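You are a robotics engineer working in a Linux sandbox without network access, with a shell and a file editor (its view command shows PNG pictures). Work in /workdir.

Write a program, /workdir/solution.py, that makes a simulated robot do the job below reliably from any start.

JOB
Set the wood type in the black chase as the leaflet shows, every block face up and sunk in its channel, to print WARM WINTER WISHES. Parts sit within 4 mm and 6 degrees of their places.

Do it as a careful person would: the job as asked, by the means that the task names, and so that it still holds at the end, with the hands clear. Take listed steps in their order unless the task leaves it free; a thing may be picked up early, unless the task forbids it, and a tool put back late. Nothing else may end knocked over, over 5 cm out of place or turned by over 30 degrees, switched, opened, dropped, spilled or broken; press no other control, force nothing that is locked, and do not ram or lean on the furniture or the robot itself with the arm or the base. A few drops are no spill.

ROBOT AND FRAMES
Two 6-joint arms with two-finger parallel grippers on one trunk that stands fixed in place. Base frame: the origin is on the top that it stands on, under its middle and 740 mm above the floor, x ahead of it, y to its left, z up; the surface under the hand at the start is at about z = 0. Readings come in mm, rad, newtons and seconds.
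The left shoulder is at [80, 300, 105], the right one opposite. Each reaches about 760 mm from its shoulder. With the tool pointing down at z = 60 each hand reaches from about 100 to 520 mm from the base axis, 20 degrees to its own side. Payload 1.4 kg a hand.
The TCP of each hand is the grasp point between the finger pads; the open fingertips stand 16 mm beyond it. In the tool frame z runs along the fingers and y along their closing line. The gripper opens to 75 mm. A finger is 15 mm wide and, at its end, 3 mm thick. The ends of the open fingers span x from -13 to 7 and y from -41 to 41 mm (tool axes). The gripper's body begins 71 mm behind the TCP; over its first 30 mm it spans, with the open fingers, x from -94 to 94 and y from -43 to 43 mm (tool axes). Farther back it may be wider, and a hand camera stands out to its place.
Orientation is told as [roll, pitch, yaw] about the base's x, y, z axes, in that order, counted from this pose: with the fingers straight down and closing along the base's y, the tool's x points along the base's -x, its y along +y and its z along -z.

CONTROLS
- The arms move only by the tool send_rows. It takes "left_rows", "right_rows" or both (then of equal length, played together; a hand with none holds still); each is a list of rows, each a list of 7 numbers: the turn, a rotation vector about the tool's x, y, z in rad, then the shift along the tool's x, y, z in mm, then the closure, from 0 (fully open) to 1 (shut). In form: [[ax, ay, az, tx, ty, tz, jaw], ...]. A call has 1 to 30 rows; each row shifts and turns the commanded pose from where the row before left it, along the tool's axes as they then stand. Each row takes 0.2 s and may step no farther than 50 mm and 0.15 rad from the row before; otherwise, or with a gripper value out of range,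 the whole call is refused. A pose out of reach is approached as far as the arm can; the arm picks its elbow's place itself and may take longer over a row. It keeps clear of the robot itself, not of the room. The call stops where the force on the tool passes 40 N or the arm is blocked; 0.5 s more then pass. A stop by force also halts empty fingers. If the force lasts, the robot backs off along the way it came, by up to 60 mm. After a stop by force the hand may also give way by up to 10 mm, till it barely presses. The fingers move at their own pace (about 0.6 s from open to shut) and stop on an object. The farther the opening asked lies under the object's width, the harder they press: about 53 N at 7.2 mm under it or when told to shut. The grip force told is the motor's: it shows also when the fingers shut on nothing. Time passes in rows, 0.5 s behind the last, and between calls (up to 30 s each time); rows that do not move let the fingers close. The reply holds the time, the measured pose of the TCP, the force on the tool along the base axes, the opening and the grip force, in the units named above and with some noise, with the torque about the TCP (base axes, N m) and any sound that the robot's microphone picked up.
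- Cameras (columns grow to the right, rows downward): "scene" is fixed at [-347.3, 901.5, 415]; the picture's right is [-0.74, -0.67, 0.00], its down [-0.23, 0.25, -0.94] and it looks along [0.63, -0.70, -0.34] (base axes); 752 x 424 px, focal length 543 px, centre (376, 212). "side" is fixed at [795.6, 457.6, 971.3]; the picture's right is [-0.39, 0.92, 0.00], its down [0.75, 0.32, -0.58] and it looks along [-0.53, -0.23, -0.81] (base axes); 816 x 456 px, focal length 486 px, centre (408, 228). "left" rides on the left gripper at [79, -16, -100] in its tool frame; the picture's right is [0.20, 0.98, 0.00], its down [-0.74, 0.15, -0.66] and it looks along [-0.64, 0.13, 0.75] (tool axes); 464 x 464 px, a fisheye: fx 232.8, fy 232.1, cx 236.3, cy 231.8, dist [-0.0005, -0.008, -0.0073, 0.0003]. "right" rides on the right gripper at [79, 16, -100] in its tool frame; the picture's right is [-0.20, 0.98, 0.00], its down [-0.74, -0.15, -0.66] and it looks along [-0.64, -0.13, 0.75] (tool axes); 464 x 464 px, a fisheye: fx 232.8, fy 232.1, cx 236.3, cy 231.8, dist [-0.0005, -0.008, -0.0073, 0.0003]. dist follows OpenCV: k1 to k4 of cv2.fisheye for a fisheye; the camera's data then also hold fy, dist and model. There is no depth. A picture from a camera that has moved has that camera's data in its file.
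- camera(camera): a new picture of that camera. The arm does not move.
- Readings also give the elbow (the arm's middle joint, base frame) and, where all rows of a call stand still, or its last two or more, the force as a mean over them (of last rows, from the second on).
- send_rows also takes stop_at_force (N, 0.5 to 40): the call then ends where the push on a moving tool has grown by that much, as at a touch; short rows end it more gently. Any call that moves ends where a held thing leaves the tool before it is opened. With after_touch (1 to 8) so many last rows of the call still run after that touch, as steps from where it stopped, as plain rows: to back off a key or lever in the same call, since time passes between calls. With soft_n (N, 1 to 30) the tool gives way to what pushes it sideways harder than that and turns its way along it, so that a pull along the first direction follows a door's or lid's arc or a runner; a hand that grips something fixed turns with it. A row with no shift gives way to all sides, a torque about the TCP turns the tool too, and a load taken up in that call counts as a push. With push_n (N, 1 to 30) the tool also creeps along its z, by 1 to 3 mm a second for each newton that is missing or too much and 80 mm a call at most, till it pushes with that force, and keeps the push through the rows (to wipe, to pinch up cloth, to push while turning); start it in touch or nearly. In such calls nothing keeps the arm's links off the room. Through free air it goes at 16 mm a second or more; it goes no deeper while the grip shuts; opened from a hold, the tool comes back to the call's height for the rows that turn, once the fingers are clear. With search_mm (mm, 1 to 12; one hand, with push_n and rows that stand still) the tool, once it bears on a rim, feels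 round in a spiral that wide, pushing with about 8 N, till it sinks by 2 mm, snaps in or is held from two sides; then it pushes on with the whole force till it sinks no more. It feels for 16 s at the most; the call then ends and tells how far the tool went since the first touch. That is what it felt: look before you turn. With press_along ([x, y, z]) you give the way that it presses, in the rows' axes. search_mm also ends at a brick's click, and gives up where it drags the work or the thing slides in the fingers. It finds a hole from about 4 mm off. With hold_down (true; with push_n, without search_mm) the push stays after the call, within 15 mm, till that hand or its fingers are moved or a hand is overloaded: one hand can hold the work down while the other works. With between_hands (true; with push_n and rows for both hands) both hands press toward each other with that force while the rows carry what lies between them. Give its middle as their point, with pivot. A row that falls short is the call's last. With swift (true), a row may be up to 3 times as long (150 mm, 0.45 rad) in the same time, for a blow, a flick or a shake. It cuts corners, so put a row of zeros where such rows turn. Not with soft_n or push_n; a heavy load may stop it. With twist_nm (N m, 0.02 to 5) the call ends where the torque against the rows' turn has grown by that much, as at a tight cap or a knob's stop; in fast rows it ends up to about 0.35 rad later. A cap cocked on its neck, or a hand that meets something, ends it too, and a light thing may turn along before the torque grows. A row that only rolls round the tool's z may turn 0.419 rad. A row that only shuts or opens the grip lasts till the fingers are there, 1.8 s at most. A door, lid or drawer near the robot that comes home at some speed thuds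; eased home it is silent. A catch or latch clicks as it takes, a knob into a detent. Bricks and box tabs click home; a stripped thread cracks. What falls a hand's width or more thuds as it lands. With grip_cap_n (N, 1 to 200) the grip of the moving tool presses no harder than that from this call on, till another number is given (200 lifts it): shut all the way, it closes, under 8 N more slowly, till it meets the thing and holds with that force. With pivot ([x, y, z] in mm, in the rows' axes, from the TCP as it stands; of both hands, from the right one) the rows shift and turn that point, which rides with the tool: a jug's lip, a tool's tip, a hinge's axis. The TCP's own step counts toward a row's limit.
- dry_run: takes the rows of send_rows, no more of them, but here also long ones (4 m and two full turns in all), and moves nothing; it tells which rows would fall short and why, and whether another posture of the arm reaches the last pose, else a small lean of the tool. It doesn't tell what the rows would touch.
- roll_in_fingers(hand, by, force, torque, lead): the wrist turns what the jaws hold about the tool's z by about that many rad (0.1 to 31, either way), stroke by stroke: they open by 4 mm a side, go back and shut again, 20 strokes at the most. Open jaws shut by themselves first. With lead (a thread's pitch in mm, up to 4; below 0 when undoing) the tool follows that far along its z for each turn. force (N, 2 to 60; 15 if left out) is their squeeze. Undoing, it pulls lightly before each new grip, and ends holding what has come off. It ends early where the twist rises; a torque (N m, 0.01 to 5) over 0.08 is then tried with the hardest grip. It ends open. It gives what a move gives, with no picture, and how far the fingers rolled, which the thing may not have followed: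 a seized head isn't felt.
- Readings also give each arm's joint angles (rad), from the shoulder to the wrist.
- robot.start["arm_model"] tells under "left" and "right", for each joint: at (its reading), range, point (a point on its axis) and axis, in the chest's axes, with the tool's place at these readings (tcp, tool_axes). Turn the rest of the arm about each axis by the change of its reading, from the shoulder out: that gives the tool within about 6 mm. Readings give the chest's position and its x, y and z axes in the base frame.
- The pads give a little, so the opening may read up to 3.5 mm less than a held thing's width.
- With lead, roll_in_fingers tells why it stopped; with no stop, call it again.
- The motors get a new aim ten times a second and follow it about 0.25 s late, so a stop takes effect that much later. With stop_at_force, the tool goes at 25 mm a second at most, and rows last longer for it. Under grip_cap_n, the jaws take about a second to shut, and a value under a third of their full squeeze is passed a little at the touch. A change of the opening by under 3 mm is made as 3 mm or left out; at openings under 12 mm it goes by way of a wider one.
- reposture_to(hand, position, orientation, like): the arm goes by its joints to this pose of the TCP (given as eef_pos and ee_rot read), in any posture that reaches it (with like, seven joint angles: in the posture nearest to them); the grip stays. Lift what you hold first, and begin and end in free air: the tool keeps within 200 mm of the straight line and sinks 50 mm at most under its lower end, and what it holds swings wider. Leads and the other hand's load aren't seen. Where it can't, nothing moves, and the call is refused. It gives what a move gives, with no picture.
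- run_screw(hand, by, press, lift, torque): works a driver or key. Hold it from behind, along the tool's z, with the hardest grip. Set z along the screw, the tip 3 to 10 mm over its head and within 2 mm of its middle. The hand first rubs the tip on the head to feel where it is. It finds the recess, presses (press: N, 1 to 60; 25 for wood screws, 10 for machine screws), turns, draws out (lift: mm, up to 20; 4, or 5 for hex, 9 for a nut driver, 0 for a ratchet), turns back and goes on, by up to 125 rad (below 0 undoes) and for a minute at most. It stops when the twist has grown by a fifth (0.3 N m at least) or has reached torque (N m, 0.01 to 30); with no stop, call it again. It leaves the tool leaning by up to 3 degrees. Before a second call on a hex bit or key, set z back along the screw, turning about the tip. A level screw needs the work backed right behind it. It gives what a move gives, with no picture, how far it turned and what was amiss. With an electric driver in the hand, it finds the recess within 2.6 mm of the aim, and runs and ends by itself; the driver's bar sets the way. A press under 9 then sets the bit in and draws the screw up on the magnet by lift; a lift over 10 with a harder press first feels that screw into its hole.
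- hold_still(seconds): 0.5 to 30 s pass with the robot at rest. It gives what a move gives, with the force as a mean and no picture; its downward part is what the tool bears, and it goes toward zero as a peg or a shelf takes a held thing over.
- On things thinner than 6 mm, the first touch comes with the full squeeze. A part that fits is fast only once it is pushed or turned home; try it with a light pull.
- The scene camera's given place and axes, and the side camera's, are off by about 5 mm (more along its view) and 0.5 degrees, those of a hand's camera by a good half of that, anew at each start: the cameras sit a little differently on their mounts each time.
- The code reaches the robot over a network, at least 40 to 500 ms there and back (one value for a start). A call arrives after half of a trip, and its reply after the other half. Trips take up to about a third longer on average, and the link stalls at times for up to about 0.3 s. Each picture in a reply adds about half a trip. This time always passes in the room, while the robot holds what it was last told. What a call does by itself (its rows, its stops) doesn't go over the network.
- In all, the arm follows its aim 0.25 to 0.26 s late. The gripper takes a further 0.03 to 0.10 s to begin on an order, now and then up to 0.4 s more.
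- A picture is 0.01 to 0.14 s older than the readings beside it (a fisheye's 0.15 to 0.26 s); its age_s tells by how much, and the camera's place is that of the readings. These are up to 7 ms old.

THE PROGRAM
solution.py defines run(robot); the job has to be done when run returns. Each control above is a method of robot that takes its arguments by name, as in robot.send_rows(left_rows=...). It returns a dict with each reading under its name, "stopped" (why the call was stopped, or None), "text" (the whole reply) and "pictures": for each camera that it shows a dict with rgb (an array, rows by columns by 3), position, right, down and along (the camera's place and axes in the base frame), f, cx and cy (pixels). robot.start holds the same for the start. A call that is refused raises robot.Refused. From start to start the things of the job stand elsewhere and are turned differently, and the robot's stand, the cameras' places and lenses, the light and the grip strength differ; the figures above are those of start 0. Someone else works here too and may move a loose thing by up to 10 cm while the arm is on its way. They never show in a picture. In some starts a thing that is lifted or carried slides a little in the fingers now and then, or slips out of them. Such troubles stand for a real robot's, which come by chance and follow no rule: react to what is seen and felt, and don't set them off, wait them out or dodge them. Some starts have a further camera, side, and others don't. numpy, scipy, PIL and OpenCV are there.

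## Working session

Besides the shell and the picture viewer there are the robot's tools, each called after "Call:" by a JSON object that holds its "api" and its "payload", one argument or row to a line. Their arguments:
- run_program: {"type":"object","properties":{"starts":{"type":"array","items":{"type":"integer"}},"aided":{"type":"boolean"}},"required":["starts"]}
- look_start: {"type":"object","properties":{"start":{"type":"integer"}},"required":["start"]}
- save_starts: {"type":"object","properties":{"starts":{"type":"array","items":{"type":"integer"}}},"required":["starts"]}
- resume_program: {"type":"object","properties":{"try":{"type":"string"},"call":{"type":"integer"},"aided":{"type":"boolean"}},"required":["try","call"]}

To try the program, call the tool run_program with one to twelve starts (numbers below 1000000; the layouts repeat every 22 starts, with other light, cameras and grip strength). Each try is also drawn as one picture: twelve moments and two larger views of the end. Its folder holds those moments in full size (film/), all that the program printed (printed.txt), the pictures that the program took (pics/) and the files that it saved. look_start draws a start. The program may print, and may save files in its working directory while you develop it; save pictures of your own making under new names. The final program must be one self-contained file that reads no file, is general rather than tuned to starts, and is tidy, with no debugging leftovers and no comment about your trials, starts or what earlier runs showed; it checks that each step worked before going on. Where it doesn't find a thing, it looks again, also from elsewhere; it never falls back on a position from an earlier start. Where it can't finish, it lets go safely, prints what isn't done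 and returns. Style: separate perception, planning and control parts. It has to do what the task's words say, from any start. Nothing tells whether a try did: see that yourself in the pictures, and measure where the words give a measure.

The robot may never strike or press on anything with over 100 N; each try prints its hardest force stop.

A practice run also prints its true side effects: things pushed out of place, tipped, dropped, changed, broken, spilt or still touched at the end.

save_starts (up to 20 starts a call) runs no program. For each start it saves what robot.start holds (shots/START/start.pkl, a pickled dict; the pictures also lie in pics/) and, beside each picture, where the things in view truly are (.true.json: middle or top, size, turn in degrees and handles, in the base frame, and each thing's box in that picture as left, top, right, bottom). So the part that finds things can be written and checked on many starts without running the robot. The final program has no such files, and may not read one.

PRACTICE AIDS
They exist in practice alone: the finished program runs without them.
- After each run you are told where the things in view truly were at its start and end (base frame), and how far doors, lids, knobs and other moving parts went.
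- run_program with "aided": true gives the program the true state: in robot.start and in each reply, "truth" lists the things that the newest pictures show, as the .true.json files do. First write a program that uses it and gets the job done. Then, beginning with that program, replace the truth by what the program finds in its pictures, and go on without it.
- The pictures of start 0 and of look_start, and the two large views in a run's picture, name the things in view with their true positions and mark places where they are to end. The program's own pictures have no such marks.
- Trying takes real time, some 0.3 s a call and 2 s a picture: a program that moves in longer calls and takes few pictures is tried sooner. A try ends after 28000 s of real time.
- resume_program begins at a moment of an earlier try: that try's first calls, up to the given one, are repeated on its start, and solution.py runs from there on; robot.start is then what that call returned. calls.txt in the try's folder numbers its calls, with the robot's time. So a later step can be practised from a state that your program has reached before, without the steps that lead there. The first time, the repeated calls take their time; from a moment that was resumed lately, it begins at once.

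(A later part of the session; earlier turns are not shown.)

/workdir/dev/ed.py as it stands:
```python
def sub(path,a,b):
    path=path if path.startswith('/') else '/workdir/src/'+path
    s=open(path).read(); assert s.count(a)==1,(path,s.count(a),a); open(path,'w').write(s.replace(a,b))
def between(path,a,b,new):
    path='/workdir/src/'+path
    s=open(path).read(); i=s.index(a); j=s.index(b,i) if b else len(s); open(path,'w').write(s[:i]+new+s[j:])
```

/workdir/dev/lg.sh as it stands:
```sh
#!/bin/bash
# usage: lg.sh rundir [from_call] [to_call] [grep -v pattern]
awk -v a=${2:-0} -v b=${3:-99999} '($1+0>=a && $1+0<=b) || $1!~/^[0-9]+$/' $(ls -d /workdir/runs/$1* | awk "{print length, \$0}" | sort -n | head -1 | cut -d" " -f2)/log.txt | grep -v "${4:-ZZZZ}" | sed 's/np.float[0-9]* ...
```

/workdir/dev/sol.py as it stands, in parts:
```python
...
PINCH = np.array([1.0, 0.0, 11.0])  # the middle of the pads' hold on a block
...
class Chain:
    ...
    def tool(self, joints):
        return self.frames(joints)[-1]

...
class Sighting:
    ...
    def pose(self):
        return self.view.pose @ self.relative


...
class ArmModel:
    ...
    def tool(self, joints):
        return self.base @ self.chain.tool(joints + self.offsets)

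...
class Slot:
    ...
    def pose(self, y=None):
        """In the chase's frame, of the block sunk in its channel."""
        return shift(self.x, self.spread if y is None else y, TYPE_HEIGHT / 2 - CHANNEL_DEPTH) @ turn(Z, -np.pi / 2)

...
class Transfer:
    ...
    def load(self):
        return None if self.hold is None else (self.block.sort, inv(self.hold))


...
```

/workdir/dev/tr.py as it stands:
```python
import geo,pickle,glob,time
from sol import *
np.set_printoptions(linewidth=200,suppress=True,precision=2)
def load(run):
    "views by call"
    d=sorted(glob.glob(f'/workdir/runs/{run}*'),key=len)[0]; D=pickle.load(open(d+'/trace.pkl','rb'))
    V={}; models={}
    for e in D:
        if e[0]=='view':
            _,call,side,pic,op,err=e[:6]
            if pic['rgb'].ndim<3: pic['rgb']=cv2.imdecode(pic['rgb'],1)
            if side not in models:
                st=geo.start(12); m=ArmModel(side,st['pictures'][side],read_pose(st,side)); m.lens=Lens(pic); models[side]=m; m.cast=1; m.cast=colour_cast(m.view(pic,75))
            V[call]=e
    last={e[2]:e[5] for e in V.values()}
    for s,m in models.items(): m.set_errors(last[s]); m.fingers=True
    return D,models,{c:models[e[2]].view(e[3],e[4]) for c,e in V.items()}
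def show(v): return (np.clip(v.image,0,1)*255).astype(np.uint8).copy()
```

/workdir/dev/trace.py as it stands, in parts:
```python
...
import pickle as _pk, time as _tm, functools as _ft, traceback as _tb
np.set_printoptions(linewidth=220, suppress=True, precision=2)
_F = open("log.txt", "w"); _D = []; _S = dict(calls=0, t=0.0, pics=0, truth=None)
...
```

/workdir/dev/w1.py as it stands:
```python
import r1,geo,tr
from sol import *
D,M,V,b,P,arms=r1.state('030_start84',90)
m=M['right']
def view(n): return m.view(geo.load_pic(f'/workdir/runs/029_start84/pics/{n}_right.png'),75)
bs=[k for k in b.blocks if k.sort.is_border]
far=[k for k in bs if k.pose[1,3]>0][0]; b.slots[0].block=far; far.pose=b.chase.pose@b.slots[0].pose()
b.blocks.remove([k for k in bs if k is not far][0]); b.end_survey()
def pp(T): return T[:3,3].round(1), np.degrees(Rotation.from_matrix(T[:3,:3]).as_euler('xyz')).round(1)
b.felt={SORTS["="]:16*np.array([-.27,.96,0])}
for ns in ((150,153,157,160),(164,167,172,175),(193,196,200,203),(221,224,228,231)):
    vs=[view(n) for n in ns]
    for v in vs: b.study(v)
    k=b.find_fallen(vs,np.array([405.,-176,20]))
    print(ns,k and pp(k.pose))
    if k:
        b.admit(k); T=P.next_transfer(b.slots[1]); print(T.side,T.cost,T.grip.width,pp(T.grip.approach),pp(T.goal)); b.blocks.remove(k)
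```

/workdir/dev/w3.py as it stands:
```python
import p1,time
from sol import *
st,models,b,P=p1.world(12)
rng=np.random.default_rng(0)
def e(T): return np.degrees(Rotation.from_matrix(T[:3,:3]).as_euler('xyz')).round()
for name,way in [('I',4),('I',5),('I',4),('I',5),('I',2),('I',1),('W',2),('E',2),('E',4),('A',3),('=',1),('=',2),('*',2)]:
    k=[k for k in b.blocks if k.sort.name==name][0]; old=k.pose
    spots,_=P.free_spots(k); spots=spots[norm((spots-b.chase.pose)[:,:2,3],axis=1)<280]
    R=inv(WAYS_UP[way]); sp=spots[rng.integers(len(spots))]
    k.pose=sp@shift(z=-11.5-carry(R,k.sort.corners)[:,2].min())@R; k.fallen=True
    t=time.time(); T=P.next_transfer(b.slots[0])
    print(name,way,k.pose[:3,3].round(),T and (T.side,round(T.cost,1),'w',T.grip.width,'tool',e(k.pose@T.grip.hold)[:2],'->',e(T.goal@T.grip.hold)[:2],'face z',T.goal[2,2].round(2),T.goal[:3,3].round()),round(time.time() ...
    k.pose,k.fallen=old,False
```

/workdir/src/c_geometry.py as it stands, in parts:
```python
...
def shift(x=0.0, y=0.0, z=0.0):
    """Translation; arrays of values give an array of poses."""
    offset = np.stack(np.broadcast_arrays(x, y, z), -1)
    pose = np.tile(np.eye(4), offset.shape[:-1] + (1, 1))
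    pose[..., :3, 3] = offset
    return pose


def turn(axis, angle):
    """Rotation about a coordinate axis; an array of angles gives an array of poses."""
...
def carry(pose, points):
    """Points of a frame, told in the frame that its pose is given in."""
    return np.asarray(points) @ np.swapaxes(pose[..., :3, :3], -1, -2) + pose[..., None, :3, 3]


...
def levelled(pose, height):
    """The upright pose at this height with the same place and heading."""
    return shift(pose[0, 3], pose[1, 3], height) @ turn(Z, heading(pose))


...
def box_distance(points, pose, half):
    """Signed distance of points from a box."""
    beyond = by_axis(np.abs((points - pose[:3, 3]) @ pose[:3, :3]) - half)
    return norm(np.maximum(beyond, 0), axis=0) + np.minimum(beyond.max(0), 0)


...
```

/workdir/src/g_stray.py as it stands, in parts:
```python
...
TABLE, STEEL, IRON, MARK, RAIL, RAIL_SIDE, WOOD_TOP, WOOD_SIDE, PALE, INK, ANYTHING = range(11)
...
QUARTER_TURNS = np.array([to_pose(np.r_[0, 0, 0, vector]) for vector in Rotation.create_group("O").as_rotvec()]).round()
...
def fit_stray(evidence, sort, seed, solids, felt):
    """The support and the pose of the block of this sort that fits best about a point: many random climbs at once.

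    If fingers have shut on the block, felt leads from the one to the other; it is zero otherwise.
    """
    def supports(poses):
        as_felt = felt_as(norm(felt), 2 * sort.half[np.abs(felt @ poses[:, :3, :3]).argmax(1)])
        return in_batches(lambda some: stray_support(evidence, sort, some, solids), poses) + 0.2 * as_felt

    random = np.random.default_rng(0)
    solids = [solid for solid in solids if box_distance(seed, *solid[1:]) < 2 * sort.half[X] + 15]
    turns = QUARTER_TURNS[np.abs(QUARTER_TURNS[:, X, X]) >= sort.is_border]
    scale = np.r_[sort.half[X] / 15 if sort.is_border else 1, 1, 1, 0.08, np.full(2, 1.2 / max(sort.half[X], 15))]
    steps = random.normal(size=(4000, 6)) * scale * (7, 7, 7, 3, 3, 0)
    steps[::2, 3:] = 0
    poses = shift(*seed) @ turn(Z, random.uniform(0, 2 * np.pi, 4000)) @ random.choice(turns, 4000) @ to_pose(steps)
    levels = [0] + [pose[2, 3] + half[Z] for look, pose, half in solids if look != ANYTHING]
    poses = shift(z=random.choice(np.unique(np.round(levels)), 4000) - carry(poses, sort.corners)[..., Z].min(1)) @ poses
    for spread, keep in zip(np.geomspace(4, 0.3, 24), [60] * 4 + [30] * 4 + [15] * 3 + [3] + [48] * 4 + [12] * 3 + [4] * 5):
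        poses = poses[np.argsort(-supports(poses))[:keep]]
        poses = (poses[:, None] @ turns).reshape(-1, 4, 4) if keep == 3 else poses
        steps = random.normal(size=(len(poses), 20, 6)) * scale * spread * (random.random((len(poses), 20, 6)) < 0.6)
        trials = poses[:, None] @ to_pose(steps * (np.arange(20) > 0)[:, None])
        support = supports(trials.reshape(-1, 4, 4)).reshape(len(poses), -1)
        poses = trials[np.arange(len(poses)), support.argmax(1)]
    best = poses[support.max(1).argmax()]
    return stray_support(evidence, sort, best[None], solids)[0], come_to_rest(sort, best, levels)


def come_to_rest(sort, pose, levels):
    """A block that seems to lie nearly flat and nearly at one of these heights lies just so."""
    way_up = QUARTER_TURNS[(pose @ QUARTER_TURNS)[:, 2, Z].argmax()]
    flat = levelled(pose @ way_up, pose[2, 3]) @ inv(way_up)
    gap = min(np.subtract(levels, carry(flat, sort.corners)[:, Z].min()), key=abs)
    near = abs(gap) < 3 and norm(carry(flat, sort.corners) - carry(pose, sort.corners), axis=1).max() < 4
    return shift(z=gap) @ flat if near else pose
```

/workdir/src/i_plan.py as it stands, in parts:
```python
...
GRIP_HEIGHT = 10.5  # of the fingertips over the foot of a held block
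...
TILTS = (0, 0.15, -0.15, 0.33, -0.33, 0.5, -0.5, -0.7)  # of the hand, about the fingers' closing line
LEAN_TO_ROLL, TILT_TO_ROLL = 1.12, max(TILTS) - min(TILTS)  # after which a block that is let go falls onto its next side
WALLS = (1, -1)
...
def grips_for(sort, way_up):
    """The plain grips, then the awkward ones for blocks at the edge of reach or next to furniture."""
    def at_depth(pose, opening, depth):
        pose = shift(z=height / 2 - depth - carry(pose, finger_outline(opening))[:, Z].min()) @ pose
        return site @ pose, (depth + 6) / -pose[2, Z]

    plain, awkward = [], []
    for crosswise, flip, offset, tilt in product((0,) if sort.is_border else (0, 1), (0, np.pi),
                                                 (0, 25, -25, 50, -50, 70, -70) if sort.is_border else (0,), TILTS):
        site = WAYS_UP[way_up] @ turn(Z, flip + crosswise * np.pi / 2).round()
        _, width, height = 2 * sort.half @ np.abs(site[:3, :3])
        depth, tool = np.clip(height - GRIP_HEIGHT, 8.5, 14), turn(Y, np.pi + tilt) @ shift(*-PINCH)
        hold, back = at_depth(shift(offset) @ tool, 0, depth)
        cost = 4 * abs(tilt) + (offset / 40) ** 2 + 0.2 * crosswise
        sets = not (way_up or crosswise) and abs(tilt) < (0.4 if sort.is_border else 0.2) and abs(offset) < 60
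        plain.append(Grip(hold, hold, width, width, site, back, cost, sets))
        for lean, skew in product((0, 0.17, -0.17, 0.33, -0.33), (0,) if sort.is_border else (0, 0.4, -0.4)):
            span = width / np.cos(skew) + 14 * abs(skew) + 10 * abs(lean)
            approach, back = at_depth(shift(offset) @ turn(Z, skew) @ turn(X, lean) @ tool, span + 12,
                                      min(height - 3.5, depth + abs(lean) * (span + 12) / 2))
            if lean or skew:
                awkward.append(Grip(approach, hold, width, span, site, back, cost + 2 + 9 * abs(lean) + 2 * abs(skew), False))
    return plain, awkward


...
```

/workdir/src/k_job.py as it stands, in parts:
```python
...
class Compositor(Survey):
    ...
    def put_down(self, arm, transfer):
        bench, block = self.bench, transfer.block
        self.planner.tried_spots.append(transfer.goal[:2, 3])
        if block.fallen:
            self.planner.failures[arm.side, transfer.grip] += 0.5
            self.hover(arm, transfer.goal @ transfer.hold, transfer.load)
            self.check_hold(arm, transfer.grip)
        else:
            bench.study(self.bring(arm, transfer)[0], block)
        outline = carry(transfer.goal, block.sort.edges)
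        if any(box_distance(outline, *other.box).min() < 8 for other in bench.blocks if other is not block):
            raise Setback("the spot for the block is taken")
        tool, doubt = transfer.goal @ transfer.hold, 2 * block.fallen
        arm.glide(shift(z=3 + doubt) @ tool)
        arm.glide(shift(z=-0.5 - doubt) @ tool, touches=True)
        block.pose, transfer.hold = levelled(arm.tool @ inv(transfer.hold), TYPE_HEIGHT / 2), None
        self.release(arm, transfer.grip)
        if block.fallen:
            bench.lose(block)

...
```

Call:
{"api": "run_program", "payload": {
  "starts": [83,74,73,76],
  "aided": true
}}

```text
start 83: the program ran to its end; ended at 137 s after 69 calls; force stops 0; side effects: none; picture: runs/032_start83/film.png
truly, at the start (base frame, mm): diamond border block middle [544.0, 314.0, 12.0], turned 159.0 degrees; diamond border block middle [466.0, -359.0, 12.0], turned -79.0 degrees; star block middle [198.0, -394.0, 12.0], turned -33.0 degrees; letter w block middle [373.0, -371.0, 12.0], turned -66.0 degrees; letter a block middle [306.0, -133.0, 12.0], turned 172.0 degrees; letter r block middle [274.0, 303.0, 12.0], turned 177.0 degrees; letter m block middle [182.0, 258.0, 12.0], turned -105.0 degrees; star block middle [120.0, -171.0, 12.0], turned -64.0 degrees; letter w block middle [394.0, 288.0, 12.0], turned 100.0 degrees; letter i block middle [246.0, -273.0, 12.0], turned 97.0 degrees; letter n block middle [149.0, -302.0, 12.0], turned -127.0 degrees; letter t block middle [324.0, -224.0, 12.0], turned -68.0 degrees; letter e block middle [86.0, 105.0, 12.0], turned 53.0 degrees; letter r block middle [148.0, 123.0, 12.0], turned -178.0 degrees; letter w block middle [366.0, 443.0, 12.0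], turned -145.0 degrees; letter i block middle [182.0, 347.0, 12.0], turned 106.0 degrees
truly, at the end (base frame, mm): diamond border block middle [544.0, 314.0, 12.0], turned 159.0 degrees; diamond border block middle [431.0, -366.0, 8.0], turned -81.0 degrees; star block middle [198.0, -394.0, 12.0], turned -33.0 degrees; letter w block middle [373.0, -371.0, 12.0], turned -66.0 degrees; letter a block middle [306.0, -133.0, 12.0], turned 172.0 degrees; letter r block middle [274.0, 303.0, 12.0], turned 177.0 degrees; letter m block middle [182.0, 258.0, 12.0], turned -105.0 degrees; star block middle [120.0, -171.0, 12.0], turned -64.0 degrees; letter w block middle [394.0, 288.0, 12.0], turned 100.0 degrees; letter i block middle [246.0, -273.0, 12.0], turned 97.0 degrees; letter n block middle [149.0, -302.0, 12.0], turned -127.0 degrees; letter t block middle [324.0, -224.0, 12.0], turned -68.0 degrees; letter e block middle [86.0, 105.0, 12.0], turned 53.0 degrees; letter r block middle [148.0, 123.0, 12.0], turned -178.0 degrees; letter w block middle [366.0, 443.0, 12.0], turned -145.0 degrees; letter i block middle [182.0, 347.0, 12.0], turned 106.0 degrees
Not done: the right arm stopped short: stopped in row 6 (right hand): the held thing left the tool; the commanded pose is now the measured one. Still open: far border, near border, * of *WARM*, W of *WARM*, A of *WARM*, R of *WARM*, M of *WARM*, * of *WARM*, W of WINTER, I of WINTER, N of WINTER, T of WINTER, E of WINTER, R of WINTER, W of WISHES, I of WISHES, S of WISHES, H of WISHES, E of WISHES, S of WISHES.

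start 74: the program ran to its end; ended at 205 s after 102 calls; force stops 0; side effects: type border is still touched; picture: runs/032_start74/film.png
truly, at the start (base frame, mm): diamond border block middle [446.0, 99.0, 12.0], turned -85.0 degrees; diamond border block middle [497.0, -523.0, 12.0], turned -162.0 degrees; star block middle [166.0, -271.0, 12.0], turned -49.0 degrees; letter w block middle [82.0, -421.0, 12.0], turned -170.0 degrees; letter a block middle [199.0, -457.0, 12.0], turned 156.0 degrees; letter r block middle [266.0, -11.0, 12.0], turned -15.0 degrees; letter m block middle [532.0, 95.0, 12.0], turned 29.0 degrees; star block middle [269.0, -598.0, 12.0], turned -51.0 degrees; letter w block middle [331.0, 48.0, 12.0], turned -114.0 degrees; letter i block middle [201.0, -346.0, 12.0], turned -26.0 degrees; letter n block middle [312.0, -460.0, 12.0], turned 32.0 degrees; letter t block middle [429.0, -432.0, 12.0], turned 163.0 degrees; letter e block middle [213.0, 59.0, 12.0], turned 15.0 degrees; letter r block middle [262.0, 165.0, 12.0], turned 116.0 degrees; letter w block middle [81.0, -163.0, 12.0], turned 116.0 degrees; letter i block middle [82.0, -106.0, 12.0], turned -104.0 degrees
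truly, at the end (base frame, mm): diamond border block middle [242.0, 219.0, 55.0], turned -58.0 degrees; diamond border block middle [497.0, -523.0, 12.0], turned -162.0 degrees; star block middle [166.0, -271.0, 12.0], turned -49.0 degrees; letter w block middle [82.0, -421.0, 12.0], turned -170.0 degrees; letter a block middle [199.0, -457.0, 12.0], turned 156.0 degrees; letter r block middle [266.0, -11.0, 12.0], turned -15.0 degrees; letter m block middle [532.0, 95.0, 12.0], turned 29.0 degrees; star block middle [269.0, -598.0, 12.0], turned -51.0 degrees; letter w block middle [331.0, 48.0, 12.0], turned -114.0 degrees; letter i block middle [201.0, -346.0, 12.0], turned -26.0 degrees; letter n block middle [312.0, -460.0, 12.0], turned 32.0 degrees; letter t block middle [429.0, -432.0, 12.0], turned 163.0 degrees; letter e block middle [220.0, 72.0, 12.0], turned 33.0 degrees; letter r block middle [262.0, 171.0, 12.0], turned 118.0 degrees; letter w block middle [81.0, -163.0, 12.0], turned 116.0 degrees; letter i block middle [82.0, -106.0, 12.0], turned -104.0 degrees
Not done: no free way leads there. Still open: far border, near border, * of *WARM*, W of *WARM*, A of *WARM*, R of *WARM*, M of *WARM*, * of *WARM*, W of WINTER, I of WINTER, N of WINTER, T of WINTER, E of WINTER, R of WINTER, W of WISHES, I of WISHES, S of WISHES, H of WISHES, E of WISHES, S of WISHES.

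start 73: the program ran to its end; ended at 152 s after 89 calls; force stops 0; side effects: none; picture: runs/032_start73/film.png
truly, at the start (base frame, mm): diamond border block middle [499.0, 513.0, 12.0], turned -3.0 degrees; diamond border block middle [296.0, 41.0, 12.0], turned -5.0 degrees; star block middle [255.0, 362.0, 12.0], turned 87.0 degrees; letter w block middle [295.0, -260.0, 12.0], turned -38.0 degrees; letter a block middle [225.0, -67.0, 12.0], turned 162.0 degrees; letter r block middle [411.0, 644.0, 12.0], turned 67.0 degrees; letter m block middle [193.0, 382.0, 12.0], turned 91.0 degrees; star block middle [460.0, 72.0, 12.0], turned 124.0 degrees; letter w block middle [256.0, 481.0, 12.0], turned -176.0 degrees; letter i block middle [519.0, -201.0, 12.0], turned -61.0 degrees; letter n block middle [104.0, -62.0, 12.0], turned -88.0 degrees; letter t block middle [290.0, -40.0, 12.0], turned 119.0 degrees; letter e block middle [122.0, 532.0, 12.0], turned 179.0 degrees; letter r block middle [318.0, 446.0, 12.0], turned 94.0 degrees; letter w block middle [358.0, 514.0, 12.0], turned 114.0 degrees; letter i block middle [180.0, 476.0, 12.0], turned 65.0 degrees
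truly, at the end (base frame, mm): diamond border block middle [499.0, 513.0, 12.0], turned -3.0 degrees; diamond border block middle [484.0, -149.0, 8.0], turned 33.0 degrees; star block middle [255.0, 362.0, 12.0], turned 87.0 degrees; letter w block middle [295.0, -260.0, 12.0], turned -38.0 degrees; letter a block middle [225.0, -67.0, 12.0], turned 162.0 degrees; letter r block middle [411.0, 644.0, 12.0], turned 67.0 degrees; letter m block middle [193.0, 382.0, 12.0], turned 91.0 degrees; star block middle [460.0, 72.0, 12.0], turned 124.0 degrees; letter w block middle [256.0, 481.0, 12.0], turned -176.0 degrees; letter i block middle [519.0, -201.0, 12.0], turned -61.0 degrees; letter n block middle [104.0, -62.0, 12.0], turned -88.0 degrees; letter t block middle [290.0, -40.0, 12.0], turned 119.0 degrees; letter e block middle [122.0, 532.0, 12.0], turned 179.0 degrees; letter r block middle [318.0, 446.0, 12.0], turned 94.0 degrees; letter w block middle [358.0, 514.0, 12.0], turned 114.0 degrees; letter i block middle [180.0, 476.0, 12.0], turned 65.0 degrees
Not done: enough. Still open: far border, near border, * of *WARM*, W of *WARM*, A of *WARM*, R of *WARM*, M of *WARM*, * of *WARM*, W of WINTER, I of WINTER, N of WINTER, T of WINTER, E of WINTER, R of WINTER, W of WISHES, I of WISHES, S of WISHES, H of WISHES, E of WISHES, S of WISHES.

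start 76: the program ran to its end; ended at 685 s after 462 calls; force stops 0; side effects: none; picture: runs/032_start76/film.png
truly, at the start (base frame, mm): diamond border block middle [452.0, 372.0, 12.0], turned 74.0 degrees; diamond border block middle [431.0, -282.0, 12.0], turned -95.0 degrees; star block middle [275.0, -149.0, 12.0], turned -99.0 degrees; letter w block middle [201.0, -303.0, 12.0], turned 38.0 degrees; letter a block middle [521.0, -266.0, 12.0], turned -47.0 degrees; letter r block middle [338.0, 289.0, 12.0], turned 136.0 degrees; letter m block middle [57.0, 114.0, 12.0], turned 62.0 degrees; star block middle [335.0, -271.0, 12.0], turned -82.0 degrees; letter w block middle [548.0, 319.0, 12.0], turned -113.0 degrees; letter i block middle [275.0, -268.0, 12.0], turned -114.0 degrees; letter n block middle [434.0, -444.0, 12.0], turned -23.0 degrees; letter t block middle [83.0, -10.0, 12.0], turned 180.0 degrees; letter e block middle [132.0, 187.0, 12.0], turned -90.0 degrees; letter r block middle [181.0, 402.0, 12.0], turned -116.0 degrees; letter w block middle [322.0, 193.0, 12.0], turned 139.0 degrees; letter i block middle [346.0, 422.0, 12.0], turned 153.0 degrees
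truly, at the end (base frame, mm): diamond border block middle [452.0, 372.0, 12.0], turned 74.0 degrees; diamond border block middle [439.0, -272.0, 12.0], turned 119.0 degrees; star block middle [275.0, -149.0, 12.0], turned -99.0 degrees; letter w block middle [201.0, -303.0, 12.0], turned 38.0 degrees; letter a block middle [521.0, -266.0, 12.0], turned -47.0 degrees; letter r block middle [338.0, 289.0, 12.0], turned 136.0 degrees; letter m block middle [57.0, 114.0, 12.0], turned 62.0 degrees; star block middle [335.0, -271.0, 12.0], turned -82.0 degrees; letter w block middle [548.0, 319.0, 12.0], turned -113.0 degrees; letter i block middle [275.0, -268.0, 12.0], turned -114.0 degrees; letter n block middle [434.0, -444.0, 12.0], turned -23.0 degrees; letter t block middle [83.0, -10.0, 12.0], turned 180.0 degrees; letter e block middle [132.0, 187.0, 12.0], turned -90.0 degrees; letter r block middle [181.0, 402.0, 12.0], turned -116.0 degrees; letter w block middle [322.0, 193.0, 12.0], turned 139.0 degrees; letter i block middle [346.0, 422.0, 12.0], turned 153.0 degrees
Not done: enough. Still open: far border, near border, * of *WARM*, W of *WARM*, A of *WARM*, R of *WARM*, M of *WARM*, * of *WARM*, W of WINTER, I of WINTER, N of WINTER, T of WINTER, E of WINTER, R of WINTER, W of WISHES, I of WISHES, S of WISHES, H of WISHES, E of WISHES, S of WISHES.
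```

```bash
cd /workdir/runs; for d in 032*; do echo $d; grep " ROLL\|Error" $d/log.txt | cut -c13-120 | sort; done
```

```text
032_start73
ROLL no plan 1.12
ROLL no plan 1.12
ROLL no plan 1.12
ROLL no plan 1.12
ROLL no plan 1.12
ROLL no plan 1.12
ROLL no plan 1.12
ROLL no plan 1.12
ROLL no plan 1.12
ROLL no plan 1.12
ROLL no plan 1.17
ROLL no plan 1.17
032_start74
ROLL 3.0 1.17 7.0 8.0 1.0 1 deeper -1.3 w 22.0 -0.1 2.0 3.8 [75. 20. 12.]
032_start76
ROLL 0.0 1.12 2.5 12.0 1.0 0 deeper 0.9 w 22.4 -0.8 4.3 4.3 [ 456. -285.    8.]
ROLL 0.0 1.12 2.5 12.0 1.0 1 deeper 0.2 w 22.4 -0.8 4.1 3.6 [ 438. -294.   12.]
ROLL 0.0 1.12 7.0 12.0 1.0 0 deeper 1.4 w 22.4 -1.6 4.7 5.6 [ 457. -285.    8.]
ROLL 0.0 1.12 7.0 12.0 1.0 1 deeper -1.1 w 22.4 -1.5 3.6 3.6 [ 437. -291.   12.]
ROLL 3.0 1.12 2.5 12.0 1.0 1 deeper -0.3 w 22.4 -1.0 2.7 3.2 [ 437. -275.   12.]
ROLL 3.0 1.12 2.5 12.0 1.0 1 deeper 0.2 w 22.4 -0.8 2.8 2.9 [ 435. -268.   12.]
ROLL 3.0 1.12 7.0 12.0 1.0 1 deeper -0.0 w 22.4 -1.5 2.5 4.2 [ 439. -272.   12.]
ROLL 3.0 1.12 7.0 12.0 1.0 1 deeper -1.3 w 22.4 -1.6 2.3 3.6 [ 437. -274.   12.]
ROLL 3.0 1.12 7.0 6.0 1.0 0 deeper 0.6 w 22.4 -1.9 1.1 3.9 [ 453. -261.    8.]
ROLL 3.0 1.12 7.0 6.0 1.0 0 deeper 0.9 w 22.4 -1.8 1.6 5.7 [ 452. -261.    8.]
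ROLL 3.0 1.17 7.0 8.0 1.0 1 deeper -1.0 w 22.1 -1.5 1.3 5.1 [ 440. -292.   12.]
ROLL 3.0 1.17 7.0 8.0 1.0 1 deeper 0.1 w 22.4 -1.9 1.3 4.4 [ 437. -288.   12.]
032_start83
```

```bash
cd /workdir/dev; grep " block " ../runs/032_start74/log.txt | cut -c13-60 | tr '\n' ';' | sed 's/ True//g; s/11.5 | 0.0 0.0//g; s/block//g'; echo; W=150 ./lg.sh 032_start74 56 102 "study\|TEXT\|sight\|open\| block " | cut -c1-110 | awk 'NR%1==0' | tail -32;  grep " block " ../runs/032_start73/log.txt | cut -c13-60 | tr '\n' ';' | sed 's/ True//g; s/11.5 | 0.0 0.0//g; s/block//g'
```

```text
 R (270.0 -11.1  -14.7) ; E (216.2 60.1  15.2) 1 ; S (151.9 -193.5  -114.5; W (333.3 48.5  -114.0) ; I (84.8 -106.4  -104.3); = (452.1 102.3  95.6) 1; S (181.7 197.9  108.4) ; M (537.9 98.4  29.7) 1 ; R (265.9 166.5  116.5) ; H (386.5 170.9  80.0) 1; A (201.7 -458.2  155.9); * (171.1 -272.1  -48.9); W (83.4 -163.2  115.9) ; I (207.4 -346.8  -25.3); = (502.2 -526.3  18.2) ; N (318.2 -463.5  32.1) ; T (433.5 -435.7  163.2); W (85.3 -422.4  -169.4); * (271.9 -598.1  -50.9); E (255.0 -529.1  58.1) ;
 56 121.2 mv l 3 [449. 106. 45.] err [-1.3 -1.1 -1.9] [-5 9 -7 7 3 -3] F [5.0, -2.0, -0.2] w 35.0 
 58 123.3 mv l 3 [450. 105. 29.] err [-0.7 1.1 1.3] [ 2 -1 -4 8 1 -6] F [1.2, -0.4, 1.7] w 35.0 
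 61 127.3 mv l 6 [450. 105. 67.] err [ 0. -0.9 -2.3] [ -1 1 8 -10 -2 -1] F [-0.7, 1.6, -3.4] w 16.0 
 63 131.9 mv l 15 [458. 196. 66.] err [-1.4 -0.8 -4.1] [ -1 6 -1 8 -14 -6] F [0.1, 0.7, 1.4] w 16.0 
 65 134.5 mv l 6 [459. 197. 24.] err [-0.3 0.1 -0.9] [ 0 2 1 -1 -3 8] F [0.8, -0.5, 1.2] w 16.0 
 66 136.1 mv l 2 [459. 198. 21.] err [-0.5 1.2 3.1] [-2 -3 5 -1 21 0] F [-1.4, 3.3, 2.5] w 16.0 T
 68 140.0 mv l 5 [450. 184. 72.] err [ 1.7 -1.1 2.6] [ -2 7 -13 8 10 15] F [0.9, 0.6, -3.5] w 28.9 T
 72 147.3 mv l 14 [497. 189. 56.] err [-1.8 -1. -1.4] [-3 2 0 6 -1 0] F [4.8, -0.1, -0.1] w 74.9 
 75 150.8 mv l 3 [498. 190. 42.] err [-1.1 0.2 -1.3] [ 0 2 1 3 -1 -2] F [0.3, -0.1, 1.1] w 40.7 
 76 152.5 mv l 3 [505. 185. 30.] err [-0.3 -1. 1.7] [-2 -3 -1 3 0 -3] F [-3.2, 1.1, 0.6] w 40.7 T
 79 156.5 mv l 6 [506. 185. 70.] err [ 0.8 0.2 -0.9] [ 0 2 1 -5 3 0] F [2.6, -0.5, -2.7] w 22.0 
 81 161.5 mv l 16 [ 92. -21. 67.] err [-0.3 1.8 -2.9] [ 2 9 2 10 -1 26] F [1.3, 0.3, 0.5] w 22.0 
 83 164.2 mv l 6 [ 92. -21. 27.] err [-0.7 1.4 -0.1] [ 1 2 1 9 -1 7] F [1.5, 0.4, 0.2] w 22.0 
 84 165.8 mv l 3 [ 91. -23. 22.] err [-1.7 -0.3 6.9] [ 0 -9 0 14 -20 -12] F [0.4, 2.2, 3.8] w 22.0 T
 86 169.3 mv l 5 [108. -15. 70.] err [ 1.3 -1.5 0.4] [ 1 2 -6 -1 -1 2] F [1.6, 0.2, -2.5] w 31.2 T
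 88 170.8 ROLL 3.0 1.17 7.0 8.0 1.0 1 deeper -1.3 w 22.0 -0.1 2.0 3.8 [75. 20. 12.]
 90 177.1 mv l 17 [79. 84. 59.] err [-0.4 0.3 0.4] [ 0 1 -3 5 -3 1] F [0.5, -2.4, 1.9] w 74.9 
 93 180.7 mv l 3 [79. 85. 44.] err [-0.3 1. -2.5] [-1 2 8 -7 0 -2] F [1.0, -0.3, 1.6] w 34.6 
 95 182.8 mv l 3 [79. 79. 27.] err [-0.2 1.9 -1.2] [ 1 -4 8 -2 -1 -1] F [0.1, 0.2, 1.4] w 34.6 
 97 185.1 mv l 1 [79. 78. 27.] err [-0. 1.4 -1.9] [ 1 6 3 0 0 -1] F [0.2, 2.3, -1.3] w 34.6 T
 100 189.2 mv l 6 [80. 77. 69.] err [ 0.6 0.5 -0. ] [ 1 3 -3 5 2 1] F [1.1, -0.9, -4.4] w 16.0 
 102 204.8 mv l 10 [218. 264. 87.] err [ 2.1 -1.1 0.9] [ -3 -10 1 -10 2 2] F [-1.1, -1.2, -2.7] w 16.0 
 102 204.8 END cpu 37 pics 17 rss 288
 * (265.7 355.7  85.1) 3; R (332.0 436.9  91.6) 2; * (457.0 55.7  121.3) 1; = (294.9 31.1  -7.0) 3 ; I (508.3 -221.1  116.7); T (284.9 -50.2  116.8) ; W (280.5 -269.9  -39.5); A (219.3 -75.2  160.2) ; E (369.7 -73.8  99.3) 2; S (340.1 -155.3  -45.4); N (98.1 -65.7  -90.3) 1; M (204.3 376.5  89.0) 1; E (139.3 530.6  177.6) ; W (271.8 473.8  -177.4); S (256.3 612.8  145.0) ; I (195.3 472.1  62.8) 1; = (516.4 497.3  -4.8) 1; R (433.7 631.5  65.1) 1; A False (378.4 500.4  -67.1); H (456.5 564.8  163.9) ;
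```

```bash
cd /workdir/dev; python3 - <<'E'
import tr,pickle
from sol import *
D,M,V=tr.load('032_start74')
for e in D:
    if e[0]=='view' and e[1]>50: print(e[1],[(t['name'][7:9],np.round(t['centre'][:2]).tolist()) for t in e[6] if t['name'][:8] in('letter e','letter r') and t['centre'][1]>0])
for e in D:
    if e[0]=='move' and 78<e[1]: print(e[1],e[4].round(2),np.degrees(Rotation.from_matrix(M['left'].tool(e[4])[:3,:3]).as_euler('xyz')).round())
E
grep "^ 10[0-2]" ../runs/032_start74/log.txt | cut -c1-200; tail -5 ../runs/032_start74/calls.txt
```

```text
52 [('e ', [213.0, 59.0]), ('r ', [262.0, 165.0])]
53 [('e ', [213.0, 59.0]), ('r ', [262.0, 165.0])]
70 [('e ', [213.0, 59.0]), ('r ', [262.0, 165.0])]
88 [('e ', [213.0, 59.0]), ('r ', [262.0, 165.0])]
79 [-0.22  0.47  1.51  0.7  -0.17  0.24] [180.  29. 150.]
81 [-0.98  0.46  1.92  0.94 -1.25  0.37] [-110.   11.  116.]
83 [-0.98  0.55  1.97  0.79 -1.25  0.35] [-110.   10.  117.]
84 [-0.98  0.57  1.98  0.75 -1.27  0.33] [-109.   10.  117.]
86 [-0.92  0.51  1.86  1.1  -1.28  0.51] [-108.   10.  118.]
90 [-1.46 -0.34  2.36  0.8  -0.07  0.08] [-180.   19.   90.]
93 [-1.47 -0.32  2.41  0.74 -0.06  0.07] [-180.   19.   90.]
95 [-1.47 -0.27  2.45  0.65 -0.06  0.07] [-180.   19.   90.]
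97 [-1.47 -0.26  2.44  0.65 -0.06  0.07] [-180.   18.   90.]
100 [-1.46 -0.31  2.3   0.84 -0.06  0.07] [180.  18.  90.]
102 [-0.4  -0.32  2.25  1.2   0.    0.6 ] [177.   1. 122.]
 100  189.2    mv l 6 [80. 77. 69.] err [ 0.6  0.5 -0. ] [ 1  3 -3  5  2  1] F [1.1, -0.9, -4.4] w 16.0 
 102  204.8    mv l 10 [218. 264.  87.] err [ 2.1 -1.1  0.9] [ -3 -10   1 -10   2   2] F [-1.1, -1.2, -2.7] w 16.0 
 102  204.8 END cpu 37 pics 17 rss 288
98 186.6 s send_rows
99 187.0 s dry_run
100 189.2 s send_rows
101 201.5 s dry_run
102 204.8 s send_rows
```

```bash
cd /workdir/dev; cat > e.py <<'E'
from ed import *
sub('i_plan.py','LEAN_TO_ROLL, TILT_TO_ROLL = 1.12,','LEAN_TO_ROLL, TILT_TO_ROLL = 1.16,')
sub('i_plan.py','''        depth, tool = np.clip(height - GRIP_HEIGHT, 8.5, 14), turn(Y, np.pi + tilt) @ shift(*-PINCH)
''','''        depth = min(0.36 * height, 14) if way_up else height - GRIP_HEIGHT  # a block rolls better from a shallow grip
        tool = turn(Y, np.pi + tilt) @ shift(*-PINCH)
''')
sub('k_job.py','transfer.hold, 2 * block.fallen','transfer.hold, 3 * block.fallen')
sub('g_stray.py','come_to_rest(sort, best, levels)','come_to_rest(sort, best, solids)')
between('g_stray.py','def come_to_rest',None,'''def come_to_rest(sort, pose, solids):
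    """A block that lies nearly flat, or has nothing to lean on, lies flat on what is under it."""
    way_up = QUARTER_TURNS[(pose @ QUARTER_TURNS)[:, 2, Z].argmax()]
    flat = levelled(pose @ way_up, pose[2, 3]) @ inv(way_up)
    foot, outline = carry(flat, sort.corners)[:, Z].min(), carry(flat, 0.8 * sort.edges)
    tops = [at[2, 3] + half[Z] for look, at, half in solids
            if look != ANYTHING and box_distance(outline, at, half + (0, 0, 50)).min() < 0]
    drop = foot - max((top for top in tops if top < foot + 4), default=0)
    propped = any(box_distance(carry(pose, sort.edges), *box).min() < 4 for look, *box in solids if look != TABLE)
    nearly = drop < 9 and norm(carry(flat, sort.corners) - carry(pose, sort.corners), axis=1).max() < 4
    return shift(z=-drop) @ flat if nearly or not propped else pose
''')
E
PYTHONPATH=. python3 e.py; sed -n 71,76p ../src/c_geometry.py; python3 build.py trace x1.py x10.py; python3 w1.py | grep "^(" ;python3 w3.py | cut -c1-210 | sed 's/np.float64//g; s/array//g' | cut -c1-130; sed -i 's/np.set_printoptions(linewidth=220/__import__("warnings").simplefilter("ignore"); np.set_printoptions(linewidth=220/' trace.py; python3 build.py trace x1.py x10.py
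```

```text
def box_distance(points, pose, half):
    """Signed distance of points from a box."""
    beyond = by_axis(np.abs((points - pose[:3, 3]) @ pose[:3, :3]) - half)
    return norm(np.maximum(beyond, 0), axis=0) + np.minimum(beyond.max(0), 0)


(150, 153, 157, 160) (array([ 410.4, -176.9,   11.5]), array([-180. ,    0. , -163.8]))
(164, 167, 172, 175) (array([ 411.3, -175. ,   11.5]), array([-180. ,    0. , -164.1]))
(193, 196, 200, 203) (array([ 411.2, -176.4,   11.5]), array([ 180. ,    0. , -163.7]))
(221, 224, 228, 231) (array([ 411.8, -180.4,   11.5]), array([-180. ,    0. , -164.4]))
I 4 [363. 244.   8.] ('left', (5.3), 'w', (34.0), 'tool', ([-180.,   40.]), '->', ([180., -29.]), 'face z', (0.93), ([363., 244., 
I 5 [143. 124.   8.] ('left', (4.1), 'w', (34.0), 'tool', ([180., -29.]), '->', ([180.,  40.]), 'face z', (0.93), ([143., 124.,  1
I 4 [ 383. -136.    8.] ('right', (5.5), 'w', (34.0), 'tool', ([-180.,   40.]), '->', ([180., -29.]), 'face z', (0.93), ([ 383., -
I 5 [ 343. -176.    8.] ('right', (5.9), 'w', (23.0), 'tool', ([180.,   0.]), '->', ([114.,   0.]), 'face z', (0.92), ([ 363., -17
I 2 [ 443. -176.   12.] ('right', (1.8), 'w', (16.0), 'tool', ([-180.,    0.]), '->', ([114.,   0.]), 'face z', (-0.4), ([ 423., -
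I 1 [ 363. -256.   17.] ('right', (0.4), 'w', (23.0), 'tool', ([-180.,    0.]), '->', ([114.,   0.]), 'face z', (0.92), ([ 383., -
W 2 [ 383. -256.   12.] ('right', (4.8), 'w', (34.0), 'tool', ([180.,   0.]), '->', ([114.,   0.]), 'face z', (-0.4), ([ 383., -25
E 2 [ 303. -256.   12.] ('right', (3.2), 'w', (26.0), 'tool', ([180.,   0.]), '->', ([114.,   0.]), 'face z', (-0.4), ([ 383., -31
E 4 [ 423. -196.   13.] ('right', (1.2), 'w', (23.0), 'tool', ([180.,   0.]), '->', ([114.,   0.]), 'face z', (0.92), ([ 443., -17
A 3 [243. 244.  17.] ('left', (1.4), 'w', (23.0), 'tool', ([180.,   0.]), '->', ([114.,   0.]), 'face z', (0.92), ([303., 364.,  1
= 1 [323. 264.   8.] ('left', (5.8), 'w', (23.0), 'tool', ([180.,   0.]), '->', ([-114.,    0.]), 'face z', (0.92), ([443., 244., 
= 2 [343. 284.  12.] ('left', (1.9), 'w', (17.0), 'tool', ([-180.,    0.]), '->', ([114.,   0.]), 'face z', (-0.4), ([323., 364., 
* 2 [103. 104.  12.] ('right', (3.1), 'w', (22.0), 'tool', ([180.,   9.]), '->', ([113.,   3.]), 'face z', (-0.4), ([ 63., 124.,  
```

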